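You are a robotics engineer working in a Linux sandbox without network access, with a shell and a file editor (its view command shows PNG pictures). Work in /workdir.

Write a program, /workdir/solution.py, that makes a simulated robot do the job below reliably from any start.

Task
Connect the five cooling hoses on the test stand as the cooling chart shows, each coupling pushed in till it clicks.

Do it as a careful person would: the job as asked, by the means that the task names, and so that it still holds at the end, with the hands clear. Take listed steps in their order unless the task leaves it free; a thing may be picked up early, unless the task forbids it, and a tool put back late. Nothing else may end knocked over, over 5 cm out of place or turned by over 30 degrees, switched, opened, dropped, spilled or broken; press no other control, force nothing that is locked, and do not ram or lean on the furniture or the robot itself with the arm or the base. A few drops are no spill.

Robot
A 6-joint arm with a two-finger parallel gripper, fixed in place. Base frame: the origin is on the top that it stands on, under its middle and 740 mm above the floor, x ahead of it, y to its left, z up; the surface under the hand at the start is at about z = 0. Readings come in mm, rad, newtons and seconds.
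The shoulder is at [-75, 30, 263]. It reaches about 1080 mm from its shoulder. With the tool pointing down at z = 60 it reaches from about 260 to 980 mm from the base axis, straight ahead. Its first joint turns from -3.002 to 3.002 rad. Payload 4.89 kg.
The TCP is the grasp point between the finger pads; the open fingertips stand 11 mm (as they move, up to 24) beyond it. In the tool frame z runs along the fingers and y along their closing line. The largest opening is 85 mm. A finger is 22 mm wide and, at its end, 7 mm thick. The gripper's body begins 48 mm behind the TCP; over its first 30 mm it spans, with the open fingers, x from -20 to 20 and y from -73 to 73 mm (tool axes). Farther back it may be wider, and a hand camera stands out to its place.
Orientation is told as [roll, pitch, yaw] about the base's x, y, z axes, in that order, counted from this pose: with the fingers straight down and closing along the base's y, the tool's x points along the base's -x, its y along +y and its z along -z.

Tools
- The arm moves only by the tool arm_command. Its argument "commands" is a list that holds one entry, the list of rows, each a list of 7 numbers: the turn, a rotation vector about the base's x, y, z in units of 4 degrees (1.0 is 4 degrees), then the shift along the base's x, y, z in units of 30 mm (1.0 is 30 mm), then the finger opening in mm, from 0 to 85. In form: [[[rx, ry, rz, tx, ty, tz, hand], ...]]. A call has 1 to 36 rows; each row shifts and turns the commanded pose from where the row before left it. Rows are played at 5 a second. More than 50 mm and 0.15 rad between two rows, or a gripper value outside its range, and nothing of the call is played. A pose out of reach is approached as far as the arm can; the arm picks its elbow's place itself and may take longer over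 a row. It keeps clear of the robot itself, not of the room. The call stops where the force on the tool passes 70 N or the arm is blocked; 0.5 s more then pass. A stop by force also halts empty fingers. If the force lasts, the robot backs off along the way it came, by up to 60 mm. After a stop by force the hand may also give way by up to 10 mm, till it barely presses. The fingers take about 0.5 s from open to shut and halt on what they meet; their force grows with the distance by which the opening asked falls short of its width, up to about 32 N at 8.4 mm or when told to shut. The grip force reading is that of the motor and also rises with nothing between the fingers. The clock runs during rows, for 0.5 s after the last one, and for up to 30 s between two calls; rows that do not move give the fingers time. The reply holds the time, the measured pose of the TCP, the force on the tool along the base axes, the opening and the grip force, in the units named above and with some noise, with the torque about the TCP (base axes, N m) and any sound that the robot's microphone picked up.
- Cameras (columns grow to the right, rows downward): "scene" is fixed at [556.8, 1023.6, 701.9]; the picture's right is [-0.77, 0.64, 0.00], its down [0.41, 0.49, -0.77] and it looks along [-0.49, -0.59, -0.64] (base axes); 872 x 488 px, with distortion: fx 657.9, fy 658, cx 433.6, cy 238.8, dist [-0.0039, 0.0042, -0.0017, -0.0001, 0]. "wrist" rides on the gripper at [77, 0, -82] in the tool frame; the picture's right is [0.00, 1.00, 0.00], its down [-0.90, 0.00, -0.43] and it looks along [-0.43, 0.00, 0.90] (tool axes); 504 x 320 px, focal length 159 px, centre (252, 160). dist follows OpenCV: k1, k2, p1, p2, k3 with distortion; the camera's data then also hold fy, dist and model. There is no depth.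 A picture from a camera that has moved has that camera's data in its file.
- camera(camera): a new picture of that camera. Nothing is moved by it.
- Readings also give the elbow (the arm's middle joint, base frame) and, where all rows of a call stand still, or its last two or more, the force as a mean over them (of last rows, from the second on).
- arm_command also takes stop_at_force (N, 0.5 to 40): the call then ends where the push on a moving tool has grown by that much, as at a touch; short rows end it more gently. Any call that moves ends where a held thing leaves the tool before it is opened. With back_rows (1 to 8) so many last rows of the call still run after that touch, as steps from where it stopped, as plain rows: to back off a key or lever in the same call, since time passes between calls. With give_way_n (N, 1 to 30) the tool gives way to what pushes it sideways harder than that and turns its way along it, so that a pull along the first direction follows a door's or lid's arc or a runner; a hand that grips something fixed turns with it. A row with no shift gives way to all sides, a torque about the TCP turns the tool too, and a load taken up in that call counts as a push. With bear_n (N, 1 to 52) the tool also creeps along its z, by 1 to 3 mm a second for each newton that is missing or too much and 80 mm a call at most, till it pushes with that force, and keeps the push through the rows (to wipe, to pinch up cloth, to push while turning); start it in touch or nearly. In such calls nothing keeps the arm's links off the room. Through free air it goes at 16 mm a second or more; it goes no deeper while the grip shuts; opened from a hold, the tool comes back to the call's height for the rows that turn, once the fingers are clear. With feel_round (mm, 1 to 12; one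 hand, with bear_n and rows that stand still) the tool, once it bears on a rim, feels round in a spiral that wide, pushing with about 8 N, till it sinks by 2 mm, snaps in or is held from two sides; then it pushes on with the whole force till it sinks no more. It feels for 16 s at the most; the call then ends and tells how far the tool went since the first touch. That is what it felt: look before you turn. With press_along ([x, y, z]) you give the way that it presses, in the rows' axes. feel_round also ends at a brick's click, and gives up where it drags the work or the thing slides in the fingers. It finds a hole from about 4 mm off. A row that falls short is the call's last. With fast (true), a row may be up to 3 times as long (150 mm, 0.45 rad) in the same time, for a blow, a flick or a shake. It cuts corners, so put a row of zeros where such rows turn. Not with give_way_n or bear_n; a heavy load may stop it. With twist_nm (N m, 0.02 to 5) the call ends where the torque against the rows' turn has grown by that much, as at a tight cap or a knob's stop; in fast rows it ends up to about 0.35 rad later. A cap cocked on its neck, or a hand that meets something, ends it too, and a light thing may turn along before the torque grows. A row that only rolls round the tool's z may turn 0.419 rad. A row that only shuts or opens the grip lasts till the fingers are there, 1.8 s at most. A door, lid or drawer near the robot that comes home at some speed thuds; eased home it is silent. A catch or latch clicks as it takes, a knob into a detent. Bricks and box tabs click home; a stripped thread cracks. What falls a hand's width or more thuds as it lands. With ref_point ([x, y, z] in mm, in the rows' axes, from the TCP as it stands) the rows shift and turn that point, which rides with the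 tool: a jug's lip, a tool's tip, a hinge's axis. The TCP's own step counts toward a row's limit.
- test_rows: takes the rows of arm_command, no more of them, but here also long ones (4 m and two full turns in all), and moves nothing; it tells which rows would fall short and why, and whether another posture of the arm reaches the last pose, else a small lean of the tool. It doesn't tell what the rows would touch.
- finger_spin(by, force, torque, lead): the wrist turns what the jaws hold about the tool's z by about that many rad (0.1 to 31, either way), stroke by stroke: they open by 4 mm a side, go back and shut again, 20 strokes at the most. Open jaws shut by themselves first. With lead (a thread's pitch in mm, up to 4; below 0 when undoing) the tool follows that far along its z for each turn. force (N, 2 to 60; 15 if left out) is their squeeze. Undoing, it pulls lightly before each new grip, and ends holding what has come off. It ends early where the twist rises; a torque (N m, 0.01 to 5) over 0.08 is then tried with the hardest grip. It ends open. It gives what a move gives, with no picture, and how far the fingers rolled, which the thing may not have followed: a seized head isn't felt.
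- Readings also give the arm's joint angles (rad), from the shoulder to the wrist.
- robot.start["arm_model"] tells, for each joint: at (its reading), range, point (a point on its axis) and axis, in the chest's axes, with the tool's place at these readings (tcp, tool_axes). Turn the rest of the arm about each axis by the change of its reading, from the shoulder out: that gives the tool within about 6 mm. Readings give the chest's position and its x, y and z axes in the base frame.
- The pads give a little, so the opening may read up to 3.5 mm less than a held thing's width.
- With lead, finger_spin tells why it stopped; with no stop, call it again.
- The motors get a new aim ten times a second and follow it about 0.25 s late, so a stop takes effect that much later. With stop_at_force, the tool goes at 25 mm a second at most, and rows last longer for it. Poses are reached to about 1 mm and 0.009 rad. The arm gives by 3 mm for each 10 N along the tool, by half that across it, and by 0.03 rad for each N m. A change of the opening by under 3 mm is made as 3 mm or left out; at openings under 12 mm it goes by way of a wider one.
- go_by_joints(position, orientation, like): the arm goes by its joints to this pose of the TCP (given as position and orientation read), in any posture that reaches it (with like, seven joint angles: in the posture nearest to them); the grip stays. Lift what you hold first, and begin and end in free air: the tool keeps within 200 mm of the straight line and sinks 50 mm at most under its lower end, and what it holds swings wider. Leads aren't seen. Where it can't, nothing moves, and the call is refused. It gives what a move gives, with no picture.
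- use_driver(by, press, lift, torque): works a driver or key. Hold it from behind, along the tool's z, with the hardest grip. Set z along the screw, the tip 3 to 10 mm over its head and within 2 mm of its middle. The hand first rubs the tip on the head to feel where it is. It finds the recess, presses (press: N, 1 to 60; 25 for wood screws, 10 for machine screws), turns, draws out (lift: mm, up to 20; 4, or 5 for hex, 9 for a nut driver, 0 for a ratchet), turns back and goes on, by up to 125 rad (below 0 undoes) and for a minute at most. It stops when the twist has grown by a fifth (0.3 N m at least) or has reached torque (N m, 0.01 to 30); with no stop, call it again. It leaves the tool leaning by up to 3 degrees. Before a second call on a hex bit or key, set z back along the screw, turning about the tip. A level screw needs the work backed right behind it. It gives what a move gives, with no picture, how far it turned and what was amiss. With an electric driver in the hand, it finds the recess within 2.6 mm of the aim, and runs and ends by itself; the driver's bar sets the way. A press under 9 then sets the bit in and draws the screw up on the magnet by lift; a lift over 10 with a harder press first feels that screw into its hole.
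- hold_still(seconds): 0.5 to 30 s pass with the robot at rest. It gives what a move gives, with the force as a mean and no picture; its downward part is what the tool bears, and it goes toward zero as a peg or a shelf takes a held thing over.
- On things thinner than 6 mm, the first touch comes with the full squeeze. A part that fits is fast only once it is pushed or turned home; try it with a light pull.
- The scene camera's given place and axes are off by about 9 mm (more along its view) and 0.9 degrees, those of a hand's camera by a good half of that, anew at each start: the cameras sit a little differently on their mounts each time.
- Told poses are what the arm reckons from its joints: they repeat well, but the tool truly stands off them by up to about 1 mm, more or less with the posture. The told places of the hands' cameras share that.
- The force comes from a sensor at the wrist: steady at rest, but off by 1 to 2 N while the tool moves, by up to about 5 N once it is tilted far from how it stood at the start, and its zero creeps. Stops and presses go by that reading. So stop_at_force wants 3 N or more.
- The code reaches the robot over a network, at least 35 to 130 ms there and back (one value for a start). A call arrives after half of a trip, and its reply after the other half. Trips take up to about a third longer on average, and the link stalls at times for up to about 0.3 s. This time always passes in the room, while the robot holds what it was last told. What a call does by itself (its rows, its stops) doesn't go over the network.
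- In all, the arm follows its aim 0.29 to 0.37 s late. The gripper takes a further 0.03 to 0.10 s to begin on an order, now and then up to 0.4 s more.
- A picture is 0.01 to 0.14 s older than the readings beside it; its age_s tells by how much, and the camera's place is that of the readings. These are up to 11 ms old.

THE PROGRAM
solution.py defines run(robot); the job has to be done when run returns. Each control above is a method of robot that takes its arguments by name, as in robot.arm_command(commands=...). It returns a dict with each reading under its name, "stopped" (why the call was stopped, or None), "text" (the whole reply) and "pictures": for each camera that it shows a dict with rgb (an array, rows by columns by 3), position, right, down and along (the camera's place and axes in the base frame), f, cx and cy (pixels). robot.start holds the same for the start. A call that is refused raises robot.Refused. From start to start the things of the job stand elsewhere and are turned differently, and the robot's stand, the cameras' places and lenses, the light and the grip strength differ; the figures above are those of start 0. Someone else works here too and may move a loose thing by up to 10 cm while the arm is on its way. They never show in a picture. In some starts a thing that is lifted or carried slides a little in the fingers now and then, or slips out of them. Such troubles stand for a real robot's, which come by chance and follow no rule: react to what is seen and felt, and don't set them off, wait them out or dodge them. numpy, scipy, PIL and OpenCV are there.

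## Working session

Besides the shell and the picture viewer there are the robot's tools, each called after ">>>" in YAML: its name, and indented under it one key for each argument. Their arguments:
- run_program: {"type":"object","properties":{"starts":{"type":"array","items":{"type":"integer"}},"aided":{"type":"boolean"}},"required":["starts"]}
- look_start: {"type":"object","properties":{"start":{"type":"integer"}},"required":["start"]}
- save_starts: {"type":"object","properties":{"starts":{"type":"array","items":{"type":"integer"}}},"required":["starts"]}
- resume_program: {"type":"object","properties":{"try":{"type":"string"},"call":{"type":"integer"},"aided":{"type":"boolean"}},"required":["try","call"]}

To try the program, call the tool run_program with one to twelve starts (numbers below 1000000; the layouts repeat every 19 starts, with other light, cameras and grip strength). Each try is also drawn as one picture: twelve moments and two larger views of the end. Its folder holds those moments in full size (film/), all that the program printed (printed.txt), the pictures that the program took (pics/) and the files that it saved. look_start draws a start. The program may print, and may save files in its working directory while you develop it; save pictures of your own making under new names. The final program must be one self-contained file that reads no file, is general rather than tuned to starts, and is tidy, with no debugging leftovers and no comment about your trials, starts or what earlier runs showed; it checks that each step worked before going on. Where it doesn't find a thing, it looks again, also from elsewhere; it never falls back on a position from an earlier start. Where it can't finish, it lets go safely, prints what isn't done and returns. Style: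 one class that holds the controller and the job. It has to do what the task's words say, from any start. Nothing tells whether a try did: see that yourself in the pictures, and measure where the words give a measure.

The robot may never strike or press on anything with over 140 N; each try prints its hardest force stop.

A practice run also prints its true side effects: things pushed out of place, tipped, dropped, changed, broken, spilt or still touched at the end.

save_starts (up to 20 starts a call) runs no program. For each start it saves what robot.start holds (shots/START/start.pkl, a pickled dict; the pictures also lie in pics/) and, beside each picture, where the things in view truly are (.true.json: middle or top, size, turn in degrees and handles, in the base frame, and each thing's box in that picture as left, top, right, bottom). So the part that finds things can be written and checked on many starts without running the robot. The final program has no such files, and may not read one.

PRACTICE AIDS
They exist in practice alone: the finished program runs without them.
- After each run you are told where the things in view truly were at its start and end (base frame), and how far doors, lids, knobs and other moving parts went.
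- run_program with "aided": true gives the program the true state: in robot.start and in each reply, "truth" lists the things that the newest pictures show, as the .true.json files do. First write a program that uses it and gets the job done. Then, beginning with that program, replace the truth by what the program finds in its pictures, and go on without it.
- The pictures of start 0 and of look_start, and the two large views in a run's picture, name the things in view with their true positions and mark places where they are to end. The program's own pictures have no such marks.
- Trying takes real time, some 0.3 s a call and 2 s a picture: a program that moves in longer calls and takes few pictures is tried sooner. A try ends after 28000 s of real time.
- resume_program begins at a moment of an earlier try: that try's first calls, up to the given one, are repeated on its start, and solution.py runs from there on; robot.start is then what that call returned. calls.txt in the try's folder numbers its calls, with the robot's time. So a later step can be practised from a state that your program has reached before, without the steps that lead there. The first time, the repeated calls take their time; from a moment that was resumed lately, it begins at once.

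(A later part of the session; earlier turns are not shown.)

```bash
cd /workdir; for s in 0 4 6 7; do echo "=== $s"; cut -c1-230 runs/011_start$s/dbg.txt; done
```

```text
=== 0
[25|41] bearings [281.73 565.75   0.  ] 45.54 [368.56 389.39   3.82   1.05] {'blue': [1, 4], 'yellow': [0, 2], 'green': [3, 6], 'white': [7, 8], 'red': [5, 9]} 
[46|64] ends g0.69@452,71,6 w0.66@418,-173,8 r0.64@405,-82,7 y0.57@265,-79,7 y0.56@-24,-87,7 w0.56@153,-130,8 b0.54@29,76,6 g0.53@135,160,6 b0.48@357,155,7 r0.39@66,-100,7 -3.67 ('green', ([135., 161.,   7.]), 'push') 
[52|106] pushed green 0.0 [0.36 1.37 0.47] 
[59|130] SETBACK a move ended early (it fell short) 
[83|159] ends g0.68@446,71,6 w0.65@418,-173,9 g0.63@113,122,7 r0.61@405,-82,7 w0.59@153,-130,8 y0.56@-24,-88,7 y0.54@265,-79,7 b0.53@29,75,6 b0.47@357,155,7 r0.39@66,-100,7 -9.47 ('green', ([114., 122.,   7.]), 'grasp') 
[92|187] close green 0.77 0.78 tilt 83 ('err', ([ 1. , -0.4,  0.1]), 89)
[97|194] taken 2.52 32 86.0 2.2 14.3 0.0 
[103|214] hover 14.3 ('err', ([ 0.1, -0.7,  0.5]), 0)
[107|221] rim 5.88 ['5.6/2', '6.9/5'] 
[117|231] in 2.12 3.0/4 4.3/6 6.5/4 7.6/9 8.5/13 9.4/18 13.3/10 [2.4 0.9 9.7] heard: snap 14.3 
[131|243] ends g0.50@284,-94,23 4.92 ('green', ([284., -94.,  24.]), 'grasp') 
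[140|259] close green 0.69 0.68 tilt 48 ('err', ([ 0.2, -0.1, -0.5]), 53)
[145|266] taken 4.29 32 80.0 8.0 14.3 0.0 
[149|275] hover 14.3 ('err', ([-0.2, -0.7,  0.5]), 2)
[157|286] in 4.96 4.8/3 6.5/6 7.3/9 8.1/15 9.1/20 12.7/14 [-0.1 -1.9 13.8] heard: snap 14.1 
[181|312] ends r0.68@404,-83,7 w0.64@418,-173,8 y0.62@-23,-88,9 w0.59@153,-130,8 y0.56@264,-79,8 b0.49@30,75,7 r0.45@66,-101,8 b0.39@356,154,7 -4.15 ('blue', ([30., 75.,  7.]), 'push') 
[187|350] pushed blue 0.0 [-0.24  0.54  0.32] 
[223|374] ends r0.66@404,-83,8 w0.63@418,-173,8 y0.61@-22,-89,8 w0.58@153,-130,8 y0.56@264,-79,8 b0.52@28,107,7 r0.45@66,-101,7 b0.39@359,154,7 -10.43 ('blue', ([ 28., 108.,   7.]), 'grasp') 
[229|409] close blue 0.64 0.65 tilt 87 ('err', ([ 1. , -0.7, -0.5]), 90)
[246|428] taken 1.12 32 86.0 3.2 14.3 0.0 
[252|451] hover 14.1 ('err', ([-1.4,  0. ,  1.5]), 1)
[262|464] in 2.35 3.0/5 4.2/6 5.4/8 8.2/8 9.0/12 9.8/16 10.3/19 14.3/14 [ 0.  -1.5 14. ] heard: snap 14.1 
[276|475] ends b0.55@176,-90,27 1.1 ('blue', ([177., -91.,  27.]), 'grasp') 
[285|486] close blue 0.63 0.6 tilt 40 ('err', ([0.7, 0.1, 0.7]), 43)
[290|492] taken 1.09 32 80.0 8.0 14.3 0.0 
[294|501] hover 14.1 ('err', ([ 0.4, -0.7,  0.5]), 1)
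[302|512] in 5.01 5.4/8 7.7/6 8.6/11 9.3/16 10.1/20 14.3/12 [ 0.6 -1.1 11.5] heard: snap 14.1 
[329|537] ends r0.66@404,-83,7 y0.65@-23,-89,9 w0.62@418,-173,8 w0.59@153,-130,8 y0.55@264,-79,8 r0.45@66,-101,8 4.27 ('red', ([405., -84.,   8.]), 'grasp') 
[338|564] close red 0.73 0.73 tilt 90 ('err', ([-0.9, -0.5, -0.2]), 90)
[343|570] taken 6.27 22 86.0 2.2 14.3 0.0 
[348|586] hover 14.1 ('err', ([-1.2,  0.1, -0.5]), 1)
[356|597] in 4.87 4.7/3 6.3/5 7.4/9 8.2/14 9.2/19 13.2/13 [-0.2  0.2 12.9] heard: snap 14.1 
[370|610] ends r0.63@280,-81,24 11.26 ('red', ([280., -82.,  25.]), 'grasp') 
[379|626] close red 0.72 0.68 tilt 47 ('err', ([-0.1, -0.8,  0.3]), 50)
[384|633] taken 6.16 32 80.0 8.0 14.1 0.0 
[388|642] hover 14.1 ('err', ([-0.6, -0.7,  0.5]), 1)
[396|653] in 3.68 4.1/6 6.5/5 7.2/9 8.1/13 9.1/19 13.2/12 [-0.1 -1.4 11.5] heard: snap 14.1 
[422|677] ends w0.62@418,-173,8 y0.61@-23,-89,8 y0.60@264,-79,7 w0.58@153,-130,8 1.8 ('yellow', ([-23., -89.,   9.]), 'grasp') 
[431|698] close yellow 0.64 0.66 tilt 88 ('err', ([ 1.4, -0.2, -0.2]), 90)
[454|710] taken 2.79 32 86.0 2.2 14.3 0.0 
[459|725] hover 14.1 ('err', ([-1.1,  0.7,  2.5]), 1)
[467|737] in 5.32 5.6/7 8.1/7 8.6/10 9.3/14 10.4/18 14.3/11 [-0.4 -2.  10.6] heard: snap 14.1 
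[481|749] ends y0.61@151,-78,33 0.54 ('yellow', ([151., -79.,  33.]), 'grasp') 
[490|758] close yellow 0.64 0.67 tilt 22 ('err', ([ 0.2, -0.8,  0.9]), 25)
[495|764] taken 0.56 32 80.0 8.0 14.1 0.0 
[499|771] hover 14.1 ('err', ([-0.3, -0.7,  1.5]), 1)
[507|782] in 6.58 6.2/3 7.9/5 8.4/10 9.2/14 10.3/19 14.5/12 [-1.6 -0.6 11.9] heard: snap 14.1 
[533|805] ends w0.64@418,-173,8 w0.60@154,-130,7 4.34 ('white', ([ 419., -174.,    8.]), 'grasp') 
[542|821] close white 0.7 0.7 tilt 89 ('err', ([ 0.2,  0.2, -0.4]), 90)
[547|827] taken 0.91 32 86.0 4.5 14.3 0.0 
[552|843] hover 14.3 ('err', ([-0.2,  0.1,  0.5]), 1)
[560|854] in 4.89 4.8/3 6.9/5 7.5/10 8.2/14 11.6/10 13.0/10 [ 0.5 -0.4 10. ] heard: snap 14.3 
[574|866] ends w0.69@242,-105,33 4.92 ('white', ([ 243., -106.,   33.]), 'grasp') 
[583|876] close white 0.69 0.74 tilt 26 ('err', ([ 0.4, -0.6,  0.9]), 31)
[588|883] taken 0.93 32 80.0 8.0 14.1 0.0 
[592|890] hover 14.1 ('err', ([ 0.2, -0.7,  0.5]), 3)
[600|901] in 3.81 4.1/8 6.3/6 7.5/10 8.1/15 9.2/19 12.9/14 [ 0.3 -1.  13.9] heard: snap 14.1 
=== 4
[25|40] bearings [ 201.52 -200.47    0.  ] 45.64 [400.2   64.27  -0.01   1.06] {'blue': [1, 4], 'yellow': [0, 2], 'green': [3, 6], 'white': [7, 8], 'red': [5, 9]} 
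[48|64] ends r0.69@303,-89,7 w0.64@352,-133,8 g0.63@440,109,11 g0.61@116,198,9 w0.58@84,-136,9 y0.57@-37,-141,7 y0.56@250,-170,7 b0.53@374,67,7 b0.53@36,62,7 r0.53@-34,-68,7 -11.62 ('green', ([441., 110.,  11.]), 'grasp') 
[57|91] close green 0.71 0.78 tilt 90 ('err', ([-1.4, -0.2,  0. ]), 90)
[62|98] taken 0.91 32 86.0 4.5 14.4 0.0 
[68|118] hover 14.4 ('err', ([ 0.5, -0.9,  1.4]), 1)
[76|128] in 4.86 5.1/7 7.8/6 8.3/10 9.3/15 10.5/20 14.1/12 [ 0.5  0.7 11.9] heard: snap 14.4 
[90|140] ends g0.64@137,-69,22 6.15 ('green', ([137., -70.,  22.]), 'grasp') 
[99|157] close green 0.73 0.71 tilt 52 ('err', ([-0.7, -0.4,  0.7]), 54)
[104|164] taken 6.24 22 80.0 8.0 14.0 0.0 
[108|173] hover 14.0 ('err', ([-0.5, -0.7, -0.6]), 1)
[116|184] in 3.2 3.6/8 5.8/6 6.4/10 7.3/15 8.3/20 12.3/11 [ 0.9  0.  10.9] heard: snap 14.0 
[140|210] ends r0.69@303,-89,8 w0.64@352,-133,8 r0.62@-34,-68,7 y0.60@-37,-142,7 y0.56@251,-170,8 b0.45@374,67,7 b0.44@35,62,7 -4.61 ('blue', ([375.,  68.,   7.]), 'push') 
[146|244] pushed blue 0.0 [-0.84 -0.17 -0.44] 
[168|268] ends r0.69@303,-90,8 w0.64@352,-133,9 y0.60@-36,-142,8 r0.59@-33,-69,7 w0.57@85,-136,8 y0.55@251,-170,8 b0.47@374,67,7 b0.46@36,62,6 -0.03 ('blue', ([375.,  68.,   7.]), 'push') 
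[174|308] pushed blue 0.0 [-0.16  0.2  -0.19] 
[202|332] ends r0.70@303,-89,8 w0.64@352,-133,8 r0.63@-34,-68,7 y0.60@-37,-142,7 y0.54@251,-170,7 b0.47@374,67,7 b0.43@36,62,7 0.93 ('yellow', ([ -37., -142.,    8.]), 'grasp') 
[211|373] close yellow 0.59 0.56 tilt 87 ('err', ([ 0.2, -0.8,  0. ]), 90)
[216|379] taken 0.91 32 86.0 4.5 14.4 0.0 
[221|395] hover 14.4 ('err', ([-0.5,  0.5,  1.4]), 0)
[229|406] in 5.15 5.5/8 8.1/7 8.9/11 9.4/15 10.5/20 14.4/12 [ 0.5 -1.  12.5] heard: snap 14.4 
[243|417] ends y0.61@159,-86,33 1.06 ('yellow', ([160., -86.,  33.]), 'grasp') 
[252|426] close yellow 0.6 0.64 tilt 19 ('err', ([-0.2, -1.2,  0.5]), 25)
[257|432] taken 0.95 32 80.0 8.0 14.4 0.0 
[261|439] hover 14.4 ('err', ([ 0.5, -1.6, -0.6]), 3)
[265|445] rim 0.85 ['0.8/8', '0.9/17'] 
[275|456] in 2.25 2.8/5 4.3/6 6.5/4 7.6/9 8.4/14 9.3/17 12.7/10 [-0.4 -0.4 10.2] heard: snap 14.0 
[301|482] ends r0.70@303,-90,8 w0.64@352,-133,9 r0.60@-34,-68,7 w0.59@84,-136,9 b0.47@374,67,7 b0.36@36,62,7 1.37 ('red', ([303., -90.,   9.]), 'grasp') 
[310|517] close red 0.72 0.7 tilt 90 ('err', ([-1.2, -1.1, -0.1]), 90)
[315|524] taken 2.52 32 86.0 2.2 14.4 0.0 
[320|541] hover 14.4 ('err', ([-0.5, -0. ,  2.4]), 1)
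[330|553] in 2.71 3.4/4 4.8/7 7.0/3 7.7/8 8.5/11 9.3/16 10.0/20 14.0/14 [ 0.9 -0.3 14. ] heard: snap 14.0 
[344|565] ends r0.65@254,-67,29 0.73 ('red', ([255., -68.,  29.]), 'grasp') 
[353|576] close red 0.76 0.71 tilt 39 ('err', ([-0.2, -1.1,  0.6]), 43)
[358|582] taken 0.73 32 80.0 8.0 14.4 0.0 
[362|590] hover 14.0 ('err', ([-0.5, -0.8, -0.6]), 2)
[369|600] in 4.2 3.9/4 5.7/6 6.2/10 7.3/16 10.5/11 [-0.1  1.3 11.1] heard: snap 14.0 
[395|626] ends w0.63@352,-133,8 w0.58@84,-136,9 b0.45@374,67,7 b0.39@36,62,7 4.35 ('white', ([ 353., -133.,    9.]), 'grasp') 
[404|661] close white 0.69 0.69 tilt 88 ('err', ([-1.6, -0.4, -0.5]), 90)
[409|667] taken 0.91 32 86.0 4.5 14.4 0.0 
[414|683] hover 14.4 ('err', ([ 0.5, -1. ,  0.4]), 1)
[423|694] in 2.55 3.2/4 4.5/6 7.4/5 8.0/9 8.7/12 9.4/16 13.8/10 [-1.   0.9 10. ] heard: snap 14.4 
[437|706] ends w0.66@243,-101,35 4.9 ('white', ([ 243., -102.,   35.]), 'grasp') 
[446|716] close white 0.7 0.71 tilt 22 ('err', ([-0.9, -1.9,  0.6]), 29)
[451|722] taken 0.84 32 80.0 8.0 14.0 0.0 
[455|729] hover 14.0 ('err', ([-0.5, -1.9,  0.4]), 4)
[459|736] rim -0.1 ['-0.1/8', '-0.1/17'] 
[468|746] in 4.45 3.9/8 6.1/6 6.7/10 7.5/14 8.5/19 12.7/13 [ 2.  -0.8 12.6] heard: snap 14.0 
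[492|771] ends b0.37@36,62,7 inf None 
[493|771] SETBACK found no coupling that can be taken 
[514|797] ends b0.35@36,62,7 inf None 
[515|797] SETBACK found no coupling that can be taken 
[545|832] ends  inf None 
[546|832] SETBACK found no coupling that can be taken 
[600|871] ends  inf None 
[601|871] SETBACK found no coupling that can be taken 
[634|910] ends b0.34@374,66,7 7.66 ('blue', ([375.,  67.,   7.]), 'push') 
[640|938] pushed blue 0.0 [-0.79 -0.39  0.31] 
[673|969] ends b0.50@373,87,9 -11.51 ('blue', ([373.,  87.,   9.]), 'grasp') 
[682|989] close blue 0.58 0.59 tilt 90 ('err', ([-1.6, -1.4, -0.4]), 90)
[687|998] taken 0.91 32 86.0 4.5 14.4 0.0 
[694|1022] hover 14.4 ('err', ([ 0.5, -0.8,  1.4]), 1)
[702|1033] in 6.25 6.1/3 7.8/4 8.5/8 9.4/12 10.6/19 13.7/10 [-0.1 -0.6 10.1] heard: snap 14.4 
[716|1043] ends b0.63@38,-87,28 1.02 ('blue', ([ 39., -88.,  29.]), 'grasp') 
[725|1052] close blue 0.66 0.62 tilt 38 ('err', ([-0.6, -0.7,  0.6]), 42)
[730|1058] taken 1.04 32 80.0 8.0 14.4 0.0 
[734|1067] hover 14.4 ('err', ([ 0.5, -0.6,  1.4]), 1)
[742|1077] in 4.37 4.5/7 6.3/5 7.6/9 8.4/14 9.3/19 13.4/12 [-0.3 -0.6 11.8] heard: snap 14.0 
=== 6
[25|39] bearings [282.04 566.19   0.  ] 45.47 [375.4  350.46   3.98   1.05] {'blue': [1, 4], 'yellow': [0, 2], 'green': [3, 6], 'white': [7, 8], 'red': [5, 9]} 
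[75|62] ends g0.69@480,52,7 g0.69@143,70,7 r0.63@-6,-78,7 y0.61@418,-142,8 w0.57@81,-131,9 w0.55@348,-139,11 r0.54@326,-69,7 b0.52@23,81,7 b0.49@350,168,7 y0.44@141,-61,17 -5.59 ('blue', ([23., 82.,  8.]), 'grasp') 
[81|117] close blue 0.52 0.4 tilt 90 ('err', ([ 1.9,  0.4, -0.4]), 90)
[86|123] taken 8.45 22 86.0 2.2 14.1 0.0 
[92|143] hover 14.4 ('err', ([-0.1,  0.8,  2.5]), 1)
[101|154] in 3.57 4.7/5 5.7/7 8.3/6 8.9/9 9.9/14 10.6/17 14.6/11 [ 0.4 -0.8 10.6] heard: snap 14.1 
[115|166] ends b0.47@193,-78,21 7.76 ('blue', ([194., -79.,  22.]), 'push') 
[121|216] pushed blue 0.0 [0.18 0.57 0.31] 
[133|225] ends b0.52@199,-77,21 12.19 ('blue', ([199., -78.,  21.]), 'push') 
[140|284] pushed blue 0.0 [ 1.03  0.41 -0.32] 
[152|296] ends b0.62@209,-97,21 0.72 ('blue', ([209., -97.,  22.]), 'grasp') 
[161|308] close blue 0.63 0.61 tilt 55 ('err', ([0.5, 0.3, 0.2]), 57)
[166|314] taken 0.82 32 80.0 8.0 14.1 0.0 
[170|323] hover 14.1 ('err', ([0.3, 0.2, 1.5]), 0)
[178|334] in 3.93 5.4/8 7.2/4 8.4/10 9.1/15 10.2/19 13.8/10 [ 0.2  0.2 10. ] heard: snap 14.1 
[204|361] ends g0.69@480,52,7 r0.65@326,-69,7 y0.63@417,-141,8 w0.58@80,-131,9 g0.54@143,70,7 y0.54@140,-72,11 r0.52@-7,-78,7 w0.51@349,-139,9 -5.54 ('green', ([144.,  70.,   7.]), 'push') 
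[205|361] SETBACK no clear way to push the green coupling 
[226|413] ends g0.69@480,52,7 r0.66@326,-69,7 y0.61@417,-141,8 w0.57@80,-131,9 r0.53@-7,-78,7 y0.51@140,-72,11 w0.49@350,-139,9 g0.48@143,70,6 -3.27 ('green', ([481.,  53.,   7.]), 'push') 
[254|413] SETBACK no clear way to push the green coupling 
[316|470] ends g0.80@481,52,7 r0.60@326,-68,7 y0.58@418,-140,7 r0.57@-6,-78,7 w0.57@348,-139,7 g0.55@143,70,6 y0.46@139,-71,8 w0.43@79,-131,8 -0.54 ('green', ([143.,  70.,   7.]), 'push') 
[317|470] SETBACK no clear way to push the green coupling 
[581|541] ends g0.78@480,52,7 g0.68@142,70,7 r0.64@-7,-78,7 y0.62@417,-140,8 w0.58@349,-139,8 r0.55@326,-69,7 w0.50@79,-131,7 y0.50@139,-71,8 0.34 ('yellow', ([ 418., -141.,    8.]), 'grasp') 
[590|630] close yellow 0.57 0.42 tilt 87 ('err', ([-0.1,  0.5, -0.4]), 90)
[595|636] taken 0.91 32 86.0 4.5 14.4 0.0 
[601|655] hover 14.4 ('err', ([ 0.2,  0.8, -1.5]), 1)
[609|665] in 3.73 3.6/3 5.6/5 6.1/9 6.9/13 8.0/19 11.6/10 [ 0.  -1.7 10.3] heard: snap 14.1 
[620|674] ends y0.65@-25,-104,33 0.49 ('yellow', ([ -25., -104.,   34.]), 'grasp') 
[629|682] close yellow 0.65 0.67 tilt 22 ('err', ([1.2, 0.2, 0.4]), 27)
[634|688] taken 0.53 32 80.0 8.0 14.1 0.0 
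[638|695] hover 14.1 ('err', ([ 0.2,  0.1, -0.5]), 4)
[648|707] in 1.86 3.0/3 4.2/6 6.3/5 6.8/10 7.7/13 8.5/18 9.2/21 13.1/14 [-0.6 -0.3 13.5] heard: snap 14.1 
[913|746] ends g0.78@480,52,8 g0.66@143,70,7 r0.65@-7,-78,7 w0.61@349,-139,8 r0.55@326,-69,7 w0.51@79,-131,7 0.17 ('green', ([481.,  52.,   8.]), 'push') 
[919|832] pushed green 0.0 [-1.43  2.89  9.35] 
[933|848] SETBACK a move ended early (it fell short) 
[977|884] ends g0.78@480,52,7 w0.70@348,-140,10 r0.69@-6,-79,8 r0.66@327,-69,7 w0.65@80,-131,8 g0.64@142,70,7 4.32 ('green', ([143.,  70.,   8.]), 'grasp') 
[986|913] close green 0.64 0.58 tilt 90 ('err', ([ 1.1,  0.3, -0.5]), 90)
[991|920] taken 7.43 22 86.0 2.2 14.4 0.0 
[997|942] hover 14.4 ('err', ([-0.8, -0.6,  2.5]), 1)
[1007|954] in 2.68 3.7/5 4.5/7 7.7/3 8.1/6 9.0/11 10.0/15 10.7/19 14.4/14 [ 0.5 -1.1 14. ] heard: snap 14.1 
[1021|965] ends g0.72@285,-85,32 1.1 ('green', ([286., -86.,  33.]), 'grasp') 
[1030|976] close green 0.67 0.73 tilt 24 ('err', ([ 1. , -0.4,  0.7]), 26)
[1035|982] taken 1.15 32 80.0 8.0 14.1 0.0 
[1039|989] hover 14.1 ('err', ([-0.4,  0.2,  0.5]), 0)
[1047|999] in 3.83 4.3/7 6.6/5 8.0/11 8.4/14 9.6/20 13.8/11 [-0.5 -1.  11.1] heard: snap 14.1 
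[1077|1025] ends r0.68@326,-69,8 w0.67@348,-140,9 r0.64@-6,-79,8 w0.55@80,-131,9 4.36 ('white', ([  81., -132.,    9.]), 'grasp') 
[1086|1061] close white 0.67 0.71 tilt 87 ('err', ([ 1.7,  0.4, -0.7]), 90)
[1091|1067] taken 1.12 32 86.0 3.2 14.4 0.0 
[1097|1086] hover 14.4 ('err', ([-1.4,  0.2,  2.5]), 1)
[1101|1092] rim 1.99 ['2.0/10', '2.0/18'] 
[1111|1103] in 3.07 3.4/4 4.9/6 6.3/8 8.6/7 9.7/13 10.2/17 14.0/11 [-0.3  2.  10.6] heard: snap 14.4 
[1149|1115] ends w0.70@468,-93,33 5.03 ('white', ([468., -94.,  33.]), 'grasp') 
[1170|1126] close white 0.7 0.76 tilt 25 ('err', ([0.7, 0.1, 1. ]), 29)
[1175|1132] taken 1.01 32 80.0 8.0 14.4 0.0 
[1179|1140] hover 14.4 ('err', ([ 0.3, -1.2,  0.5]), 2)
[1188|1151] in 1.16 2.5/3 3.7/6 6.2/4 7.3/8 7.9/12 9.1/18 12.9/10 [-1.3 -1.1 10. ] heard: snap 14.1 
[1214|1177] ends r0.67@326,-69,8 r0.62@-6,-78,8 6.13 ('red', ([326., -70.,   8.]), 'push') 
[1220|1213] pushed red 0.0 [-0.21  1.66  2.1 ] 
[1246|1239] ends r0.71@328,-87,8 r0.63@-9,-95,8 0.36 ('red', ([ -9., -96.,   9.]), 'grasp') 
[1255|1258] close red 0.69 0.72 tilt 88 ('err', ([ 1.9,  0.1, -0.1]), 90)
[1260|1265] taken 0.91 32 86.0 4.5 14.1 0.0 
[1266|1284] hover 14.1 ('err', ([-1.4,  0.9,  1.5]), 2)
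[1275|1294] in 2.21 3.1/5 5.0/6 7.5/4 8.2/7 9.0/12 9.7/16 13.6/11 [-2.2 -1.6 10.6] heard: snap 14.1 
[1289|1305] ends r0.75@371,-98,31 1.11 ('red', ([372., -98.,  32.]), 'grasp') 
[1298|1316] close red 0.71 0.72 tilt 29 ('err', ([ 1.2, -0.1,  0.7]), 34)
[1303|1322] taken 1.07 32 80.0 8.0 14.4 0.0 
[1307|1329] hover 14.4 ('err', ([ 0.1, -0.5,  0.5]), 3)
[1314|1339] in 4.8 5.0/7 7.7/8 8.2/11 9.1/15 13.1/10 [-0.2 -0.7 10.2] heard: snap 14.1 
=== 7
[25|38] bearings [ 201.91 -200.9     0.  ] 45.51 [543.4   13.62   0.07   1.05] {'blue': [1, 4], 'yellow': [0, 2], 'green': [3, 6], 'white': [7, 8], 'red': [5, 9]} 
[48|61] ends g0.78@473,86,10 b0.67@374,75,8 r0.64@355,-73,7 g0.62@135,97,9 y0.60@400,-136,7 w0.59@218,-137,9 b0.57@35,68,7 r0.55@36,-158,9 w0.53@-43,-72,7 -11.64 ('green', ([473.,  87.,  10.]), 'grasp') 
[57|93] close green 0.74 0.76 tilt 90 ('err', ([-1.6, -0.4,  0.1]), 90)
[62|99] taken 0.91 32 86.0 4.5 14.4 0.0 
[68|119] hover 14.4 ('err', ([ 0.1, -1.1,  2.5]), 1)
[75|128] in 6.03 9.1/6 9.6/9 10.5/12 11.3/17 15.5/12 [ 0.1 -0.5 11.7] heard: snap 14.4 
[89|140] ends g0.67@166,-118,27 1.29 ('green', ([ 167., -118.,   28.]), 'grasp') 
[98|152] close green 0.72 0.73 tilt 40 ('err', ([-0.8,  0.3,  0.7]), 43)
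[103|157] taken 1.26 32 80.0 8.0 14.0 0.0 
[107|166] hover 14.0 ('err', ([ 0.1, -1.1,  0.5]), 1)
[115|176] in 4.18 4.9/7 7.0/4 8.4/10 9.1/14 9.9/19 13.5/11 [ 0.4 -0.1 10.6] heard: snap 14.0 
[141|201] ends r0.72@356,-75,8 y0.62@400,-136,8 w0.61@218,-136,7 b0.58@374,75,7 w0.56@-42,-73,8 r0.54@36,-157,8 b0.46@35,68,7 -7.61 ('blue', ([374.,  75.,   8.]), 'grasp') 
[150|227] close blue 0.72 0.72 tilt 89 ('err', ([-2. , -0. , -0.1]), 90)
[155|234] taken 4.47 32 86.0 3.2 14.4 0.0 
[161|255] hover 14.4 ('err', ([ 0.1, -0.1,  2.5]), 0)
[170|266] in 3.11 3.8/4 5.4/7 8.1/6 9.2/10 9.5/14 10.3/18 14.2/11 [ 0.2 -0.4 10.9] heard: snap 14.4 
[184|276] ends b0.52@35,-81,27 0.83 ('blue', ([ 35., -82.,  28.]), 'grasp') 
[193|286] close blue 0.68 0.66 tilt 39 ('err', ([-0.8,  0.3,  0.4]), 42)
[198|292] taken 0.91 32 80.0 8.0 14.0 0.0 
[202|300] hover 14.0 ('err', ([-0.9, -0.1,  0.5]), 0)
[210|310] in 3.97 4.4/7 6.6/6 7.5/10 8.1/14 8.9/19 13.3/12 [ 0.1 -0.7 11.9] heard: snap 14.0 
[229|324] ends r0.72@356,-75,8 w0.63@218,-136,7 y0.61@400,-136,8 w0.58@-42,-73,8 r0.54@36,-157,9 0.34 ('yellow', ([ 401., -137.,    9.]), 'grasp') 
[238|367] close yellow 0.63 0.63 tilt 89 ('err', ([-2.3,  1.2, -0.1]), 90)
[243|373] taken 0.91 32 86.0 4.5 14.4 0.0 
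[249|392] hover 14.4 ('err', ([-0.9, -2.1,  1.5]), 1)
[257|402] in 5.53 5.9/6 8.4/5 9.3/10 10.0/14 10.6/18 14.7/10 [-1.5  0.8 10.1] heard: snap 14.4 
[273|414] ends y0.59@-21,-109,33 0.63 ('yellow', ([ -21., -110.,   33.]), 'grasp') 
[282|425] close yellow 0.62 0.62 tilt 22 ('err', ([-0.6, -0.2,  1.5]), 24)
[287|430] taken 0.63 32 80.0 8.0 14.0 0.0 
[291|437] hover 14.0 ('err', ([ 0.1, -0.1,  1.5]), 0)
[299|447] in 5.35 5.6/9 7.7/5 8.6/10 9.4/14 10.4/20 14.4/13 [ 0.   0.  12.9] heard: snap 14.0 
[318|462] ends r0.70@356,-76,8 w0.62@218,-136,7 w0.57@-42,-73,8 r0.55@36,-158,9 0.36 ('red', ([  36., -158.,    9.]), 'grasp') 
[327|493] close red 0.66 0.65 tilt 84 ('err', ([-1. ,  0.1,  0.4]), 86)
[332|499] taken 0.91 32 86.0 4.5 14.4 0.0 
[337|516] hover 14.0 ('err', ([ 0.1, -1.1, -1.5]), 3)
[347|528] in 2.22 2.7/7 5.0/4 6.2/10 6.9/15 7.2/20 8.5/25 8.5/24 12.1/14 [-2.1  2.3 14.5] heard: snap 14.0 
[358|536] ends r0.62@367,-95,22 1.13 ('red', ([368., -96.,  23.]), 'grasp') 
[367|546] close red 0.76 0.75 tilt 51 ('err', ([-0.1,  0.4,  0.4]), 55)
[372|552] taken 1.15 32 80.0 8.0 14.0 0.0 
[376|560] hover 14.0 ('err', ([ 0.1, -1.1, -0.5]), 1)
[384|571] in 5.15 4.8/2 6.2/5 6.8/9 7.6/13 8.1/17 12.1/10 [-1.7 -0.3 10.1] heard: snap 14.0 
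[401|584] ends w0.63@218,-137,8 w0.58@-42,-73,8 4.3 ('white', ([ 219., -137.,    8.]), 'grasp') 
[410|600] close white 0.68 0.65 tilt 88 ('err', ([-1.4,  0.7, -0.2]), 90)
[415|606] taken 0.91 32 86.0 4.5 14.4 0.0 
[421|624] hover 14.4 ('err', ([ 0.1, -1.1,  1.5]), 1)
[430|635] in 4.13 5.1/6 5.8/9 8.3/8 9.1/13 9.8/16 10.3/20 14.2/15 [-0.3  0.6 14.9] heard: snap 14.4 
[444|646] ends w0.66@251,-103,34 4.69 ('white', ([ 251., -104.,   35.]), 'grasp') 
[453|655] close white 0.67 0.65 tilt 22 ('err', ([-0.2, -0.2,  0.2]), 26)
[458|660] taken 0.65 32 80.0 8.0 14.0 0.0 
[462|667] hover 14.0 ('err', ([-0.9, -1.1,  0.5]), 2)
[470|677] in 3.62 4.0/7 6.4/5 7.3/9 8.0/14 8.9/18 13.1/12 [-0.1  1.2 11.5] heard: snap 14.0 
```

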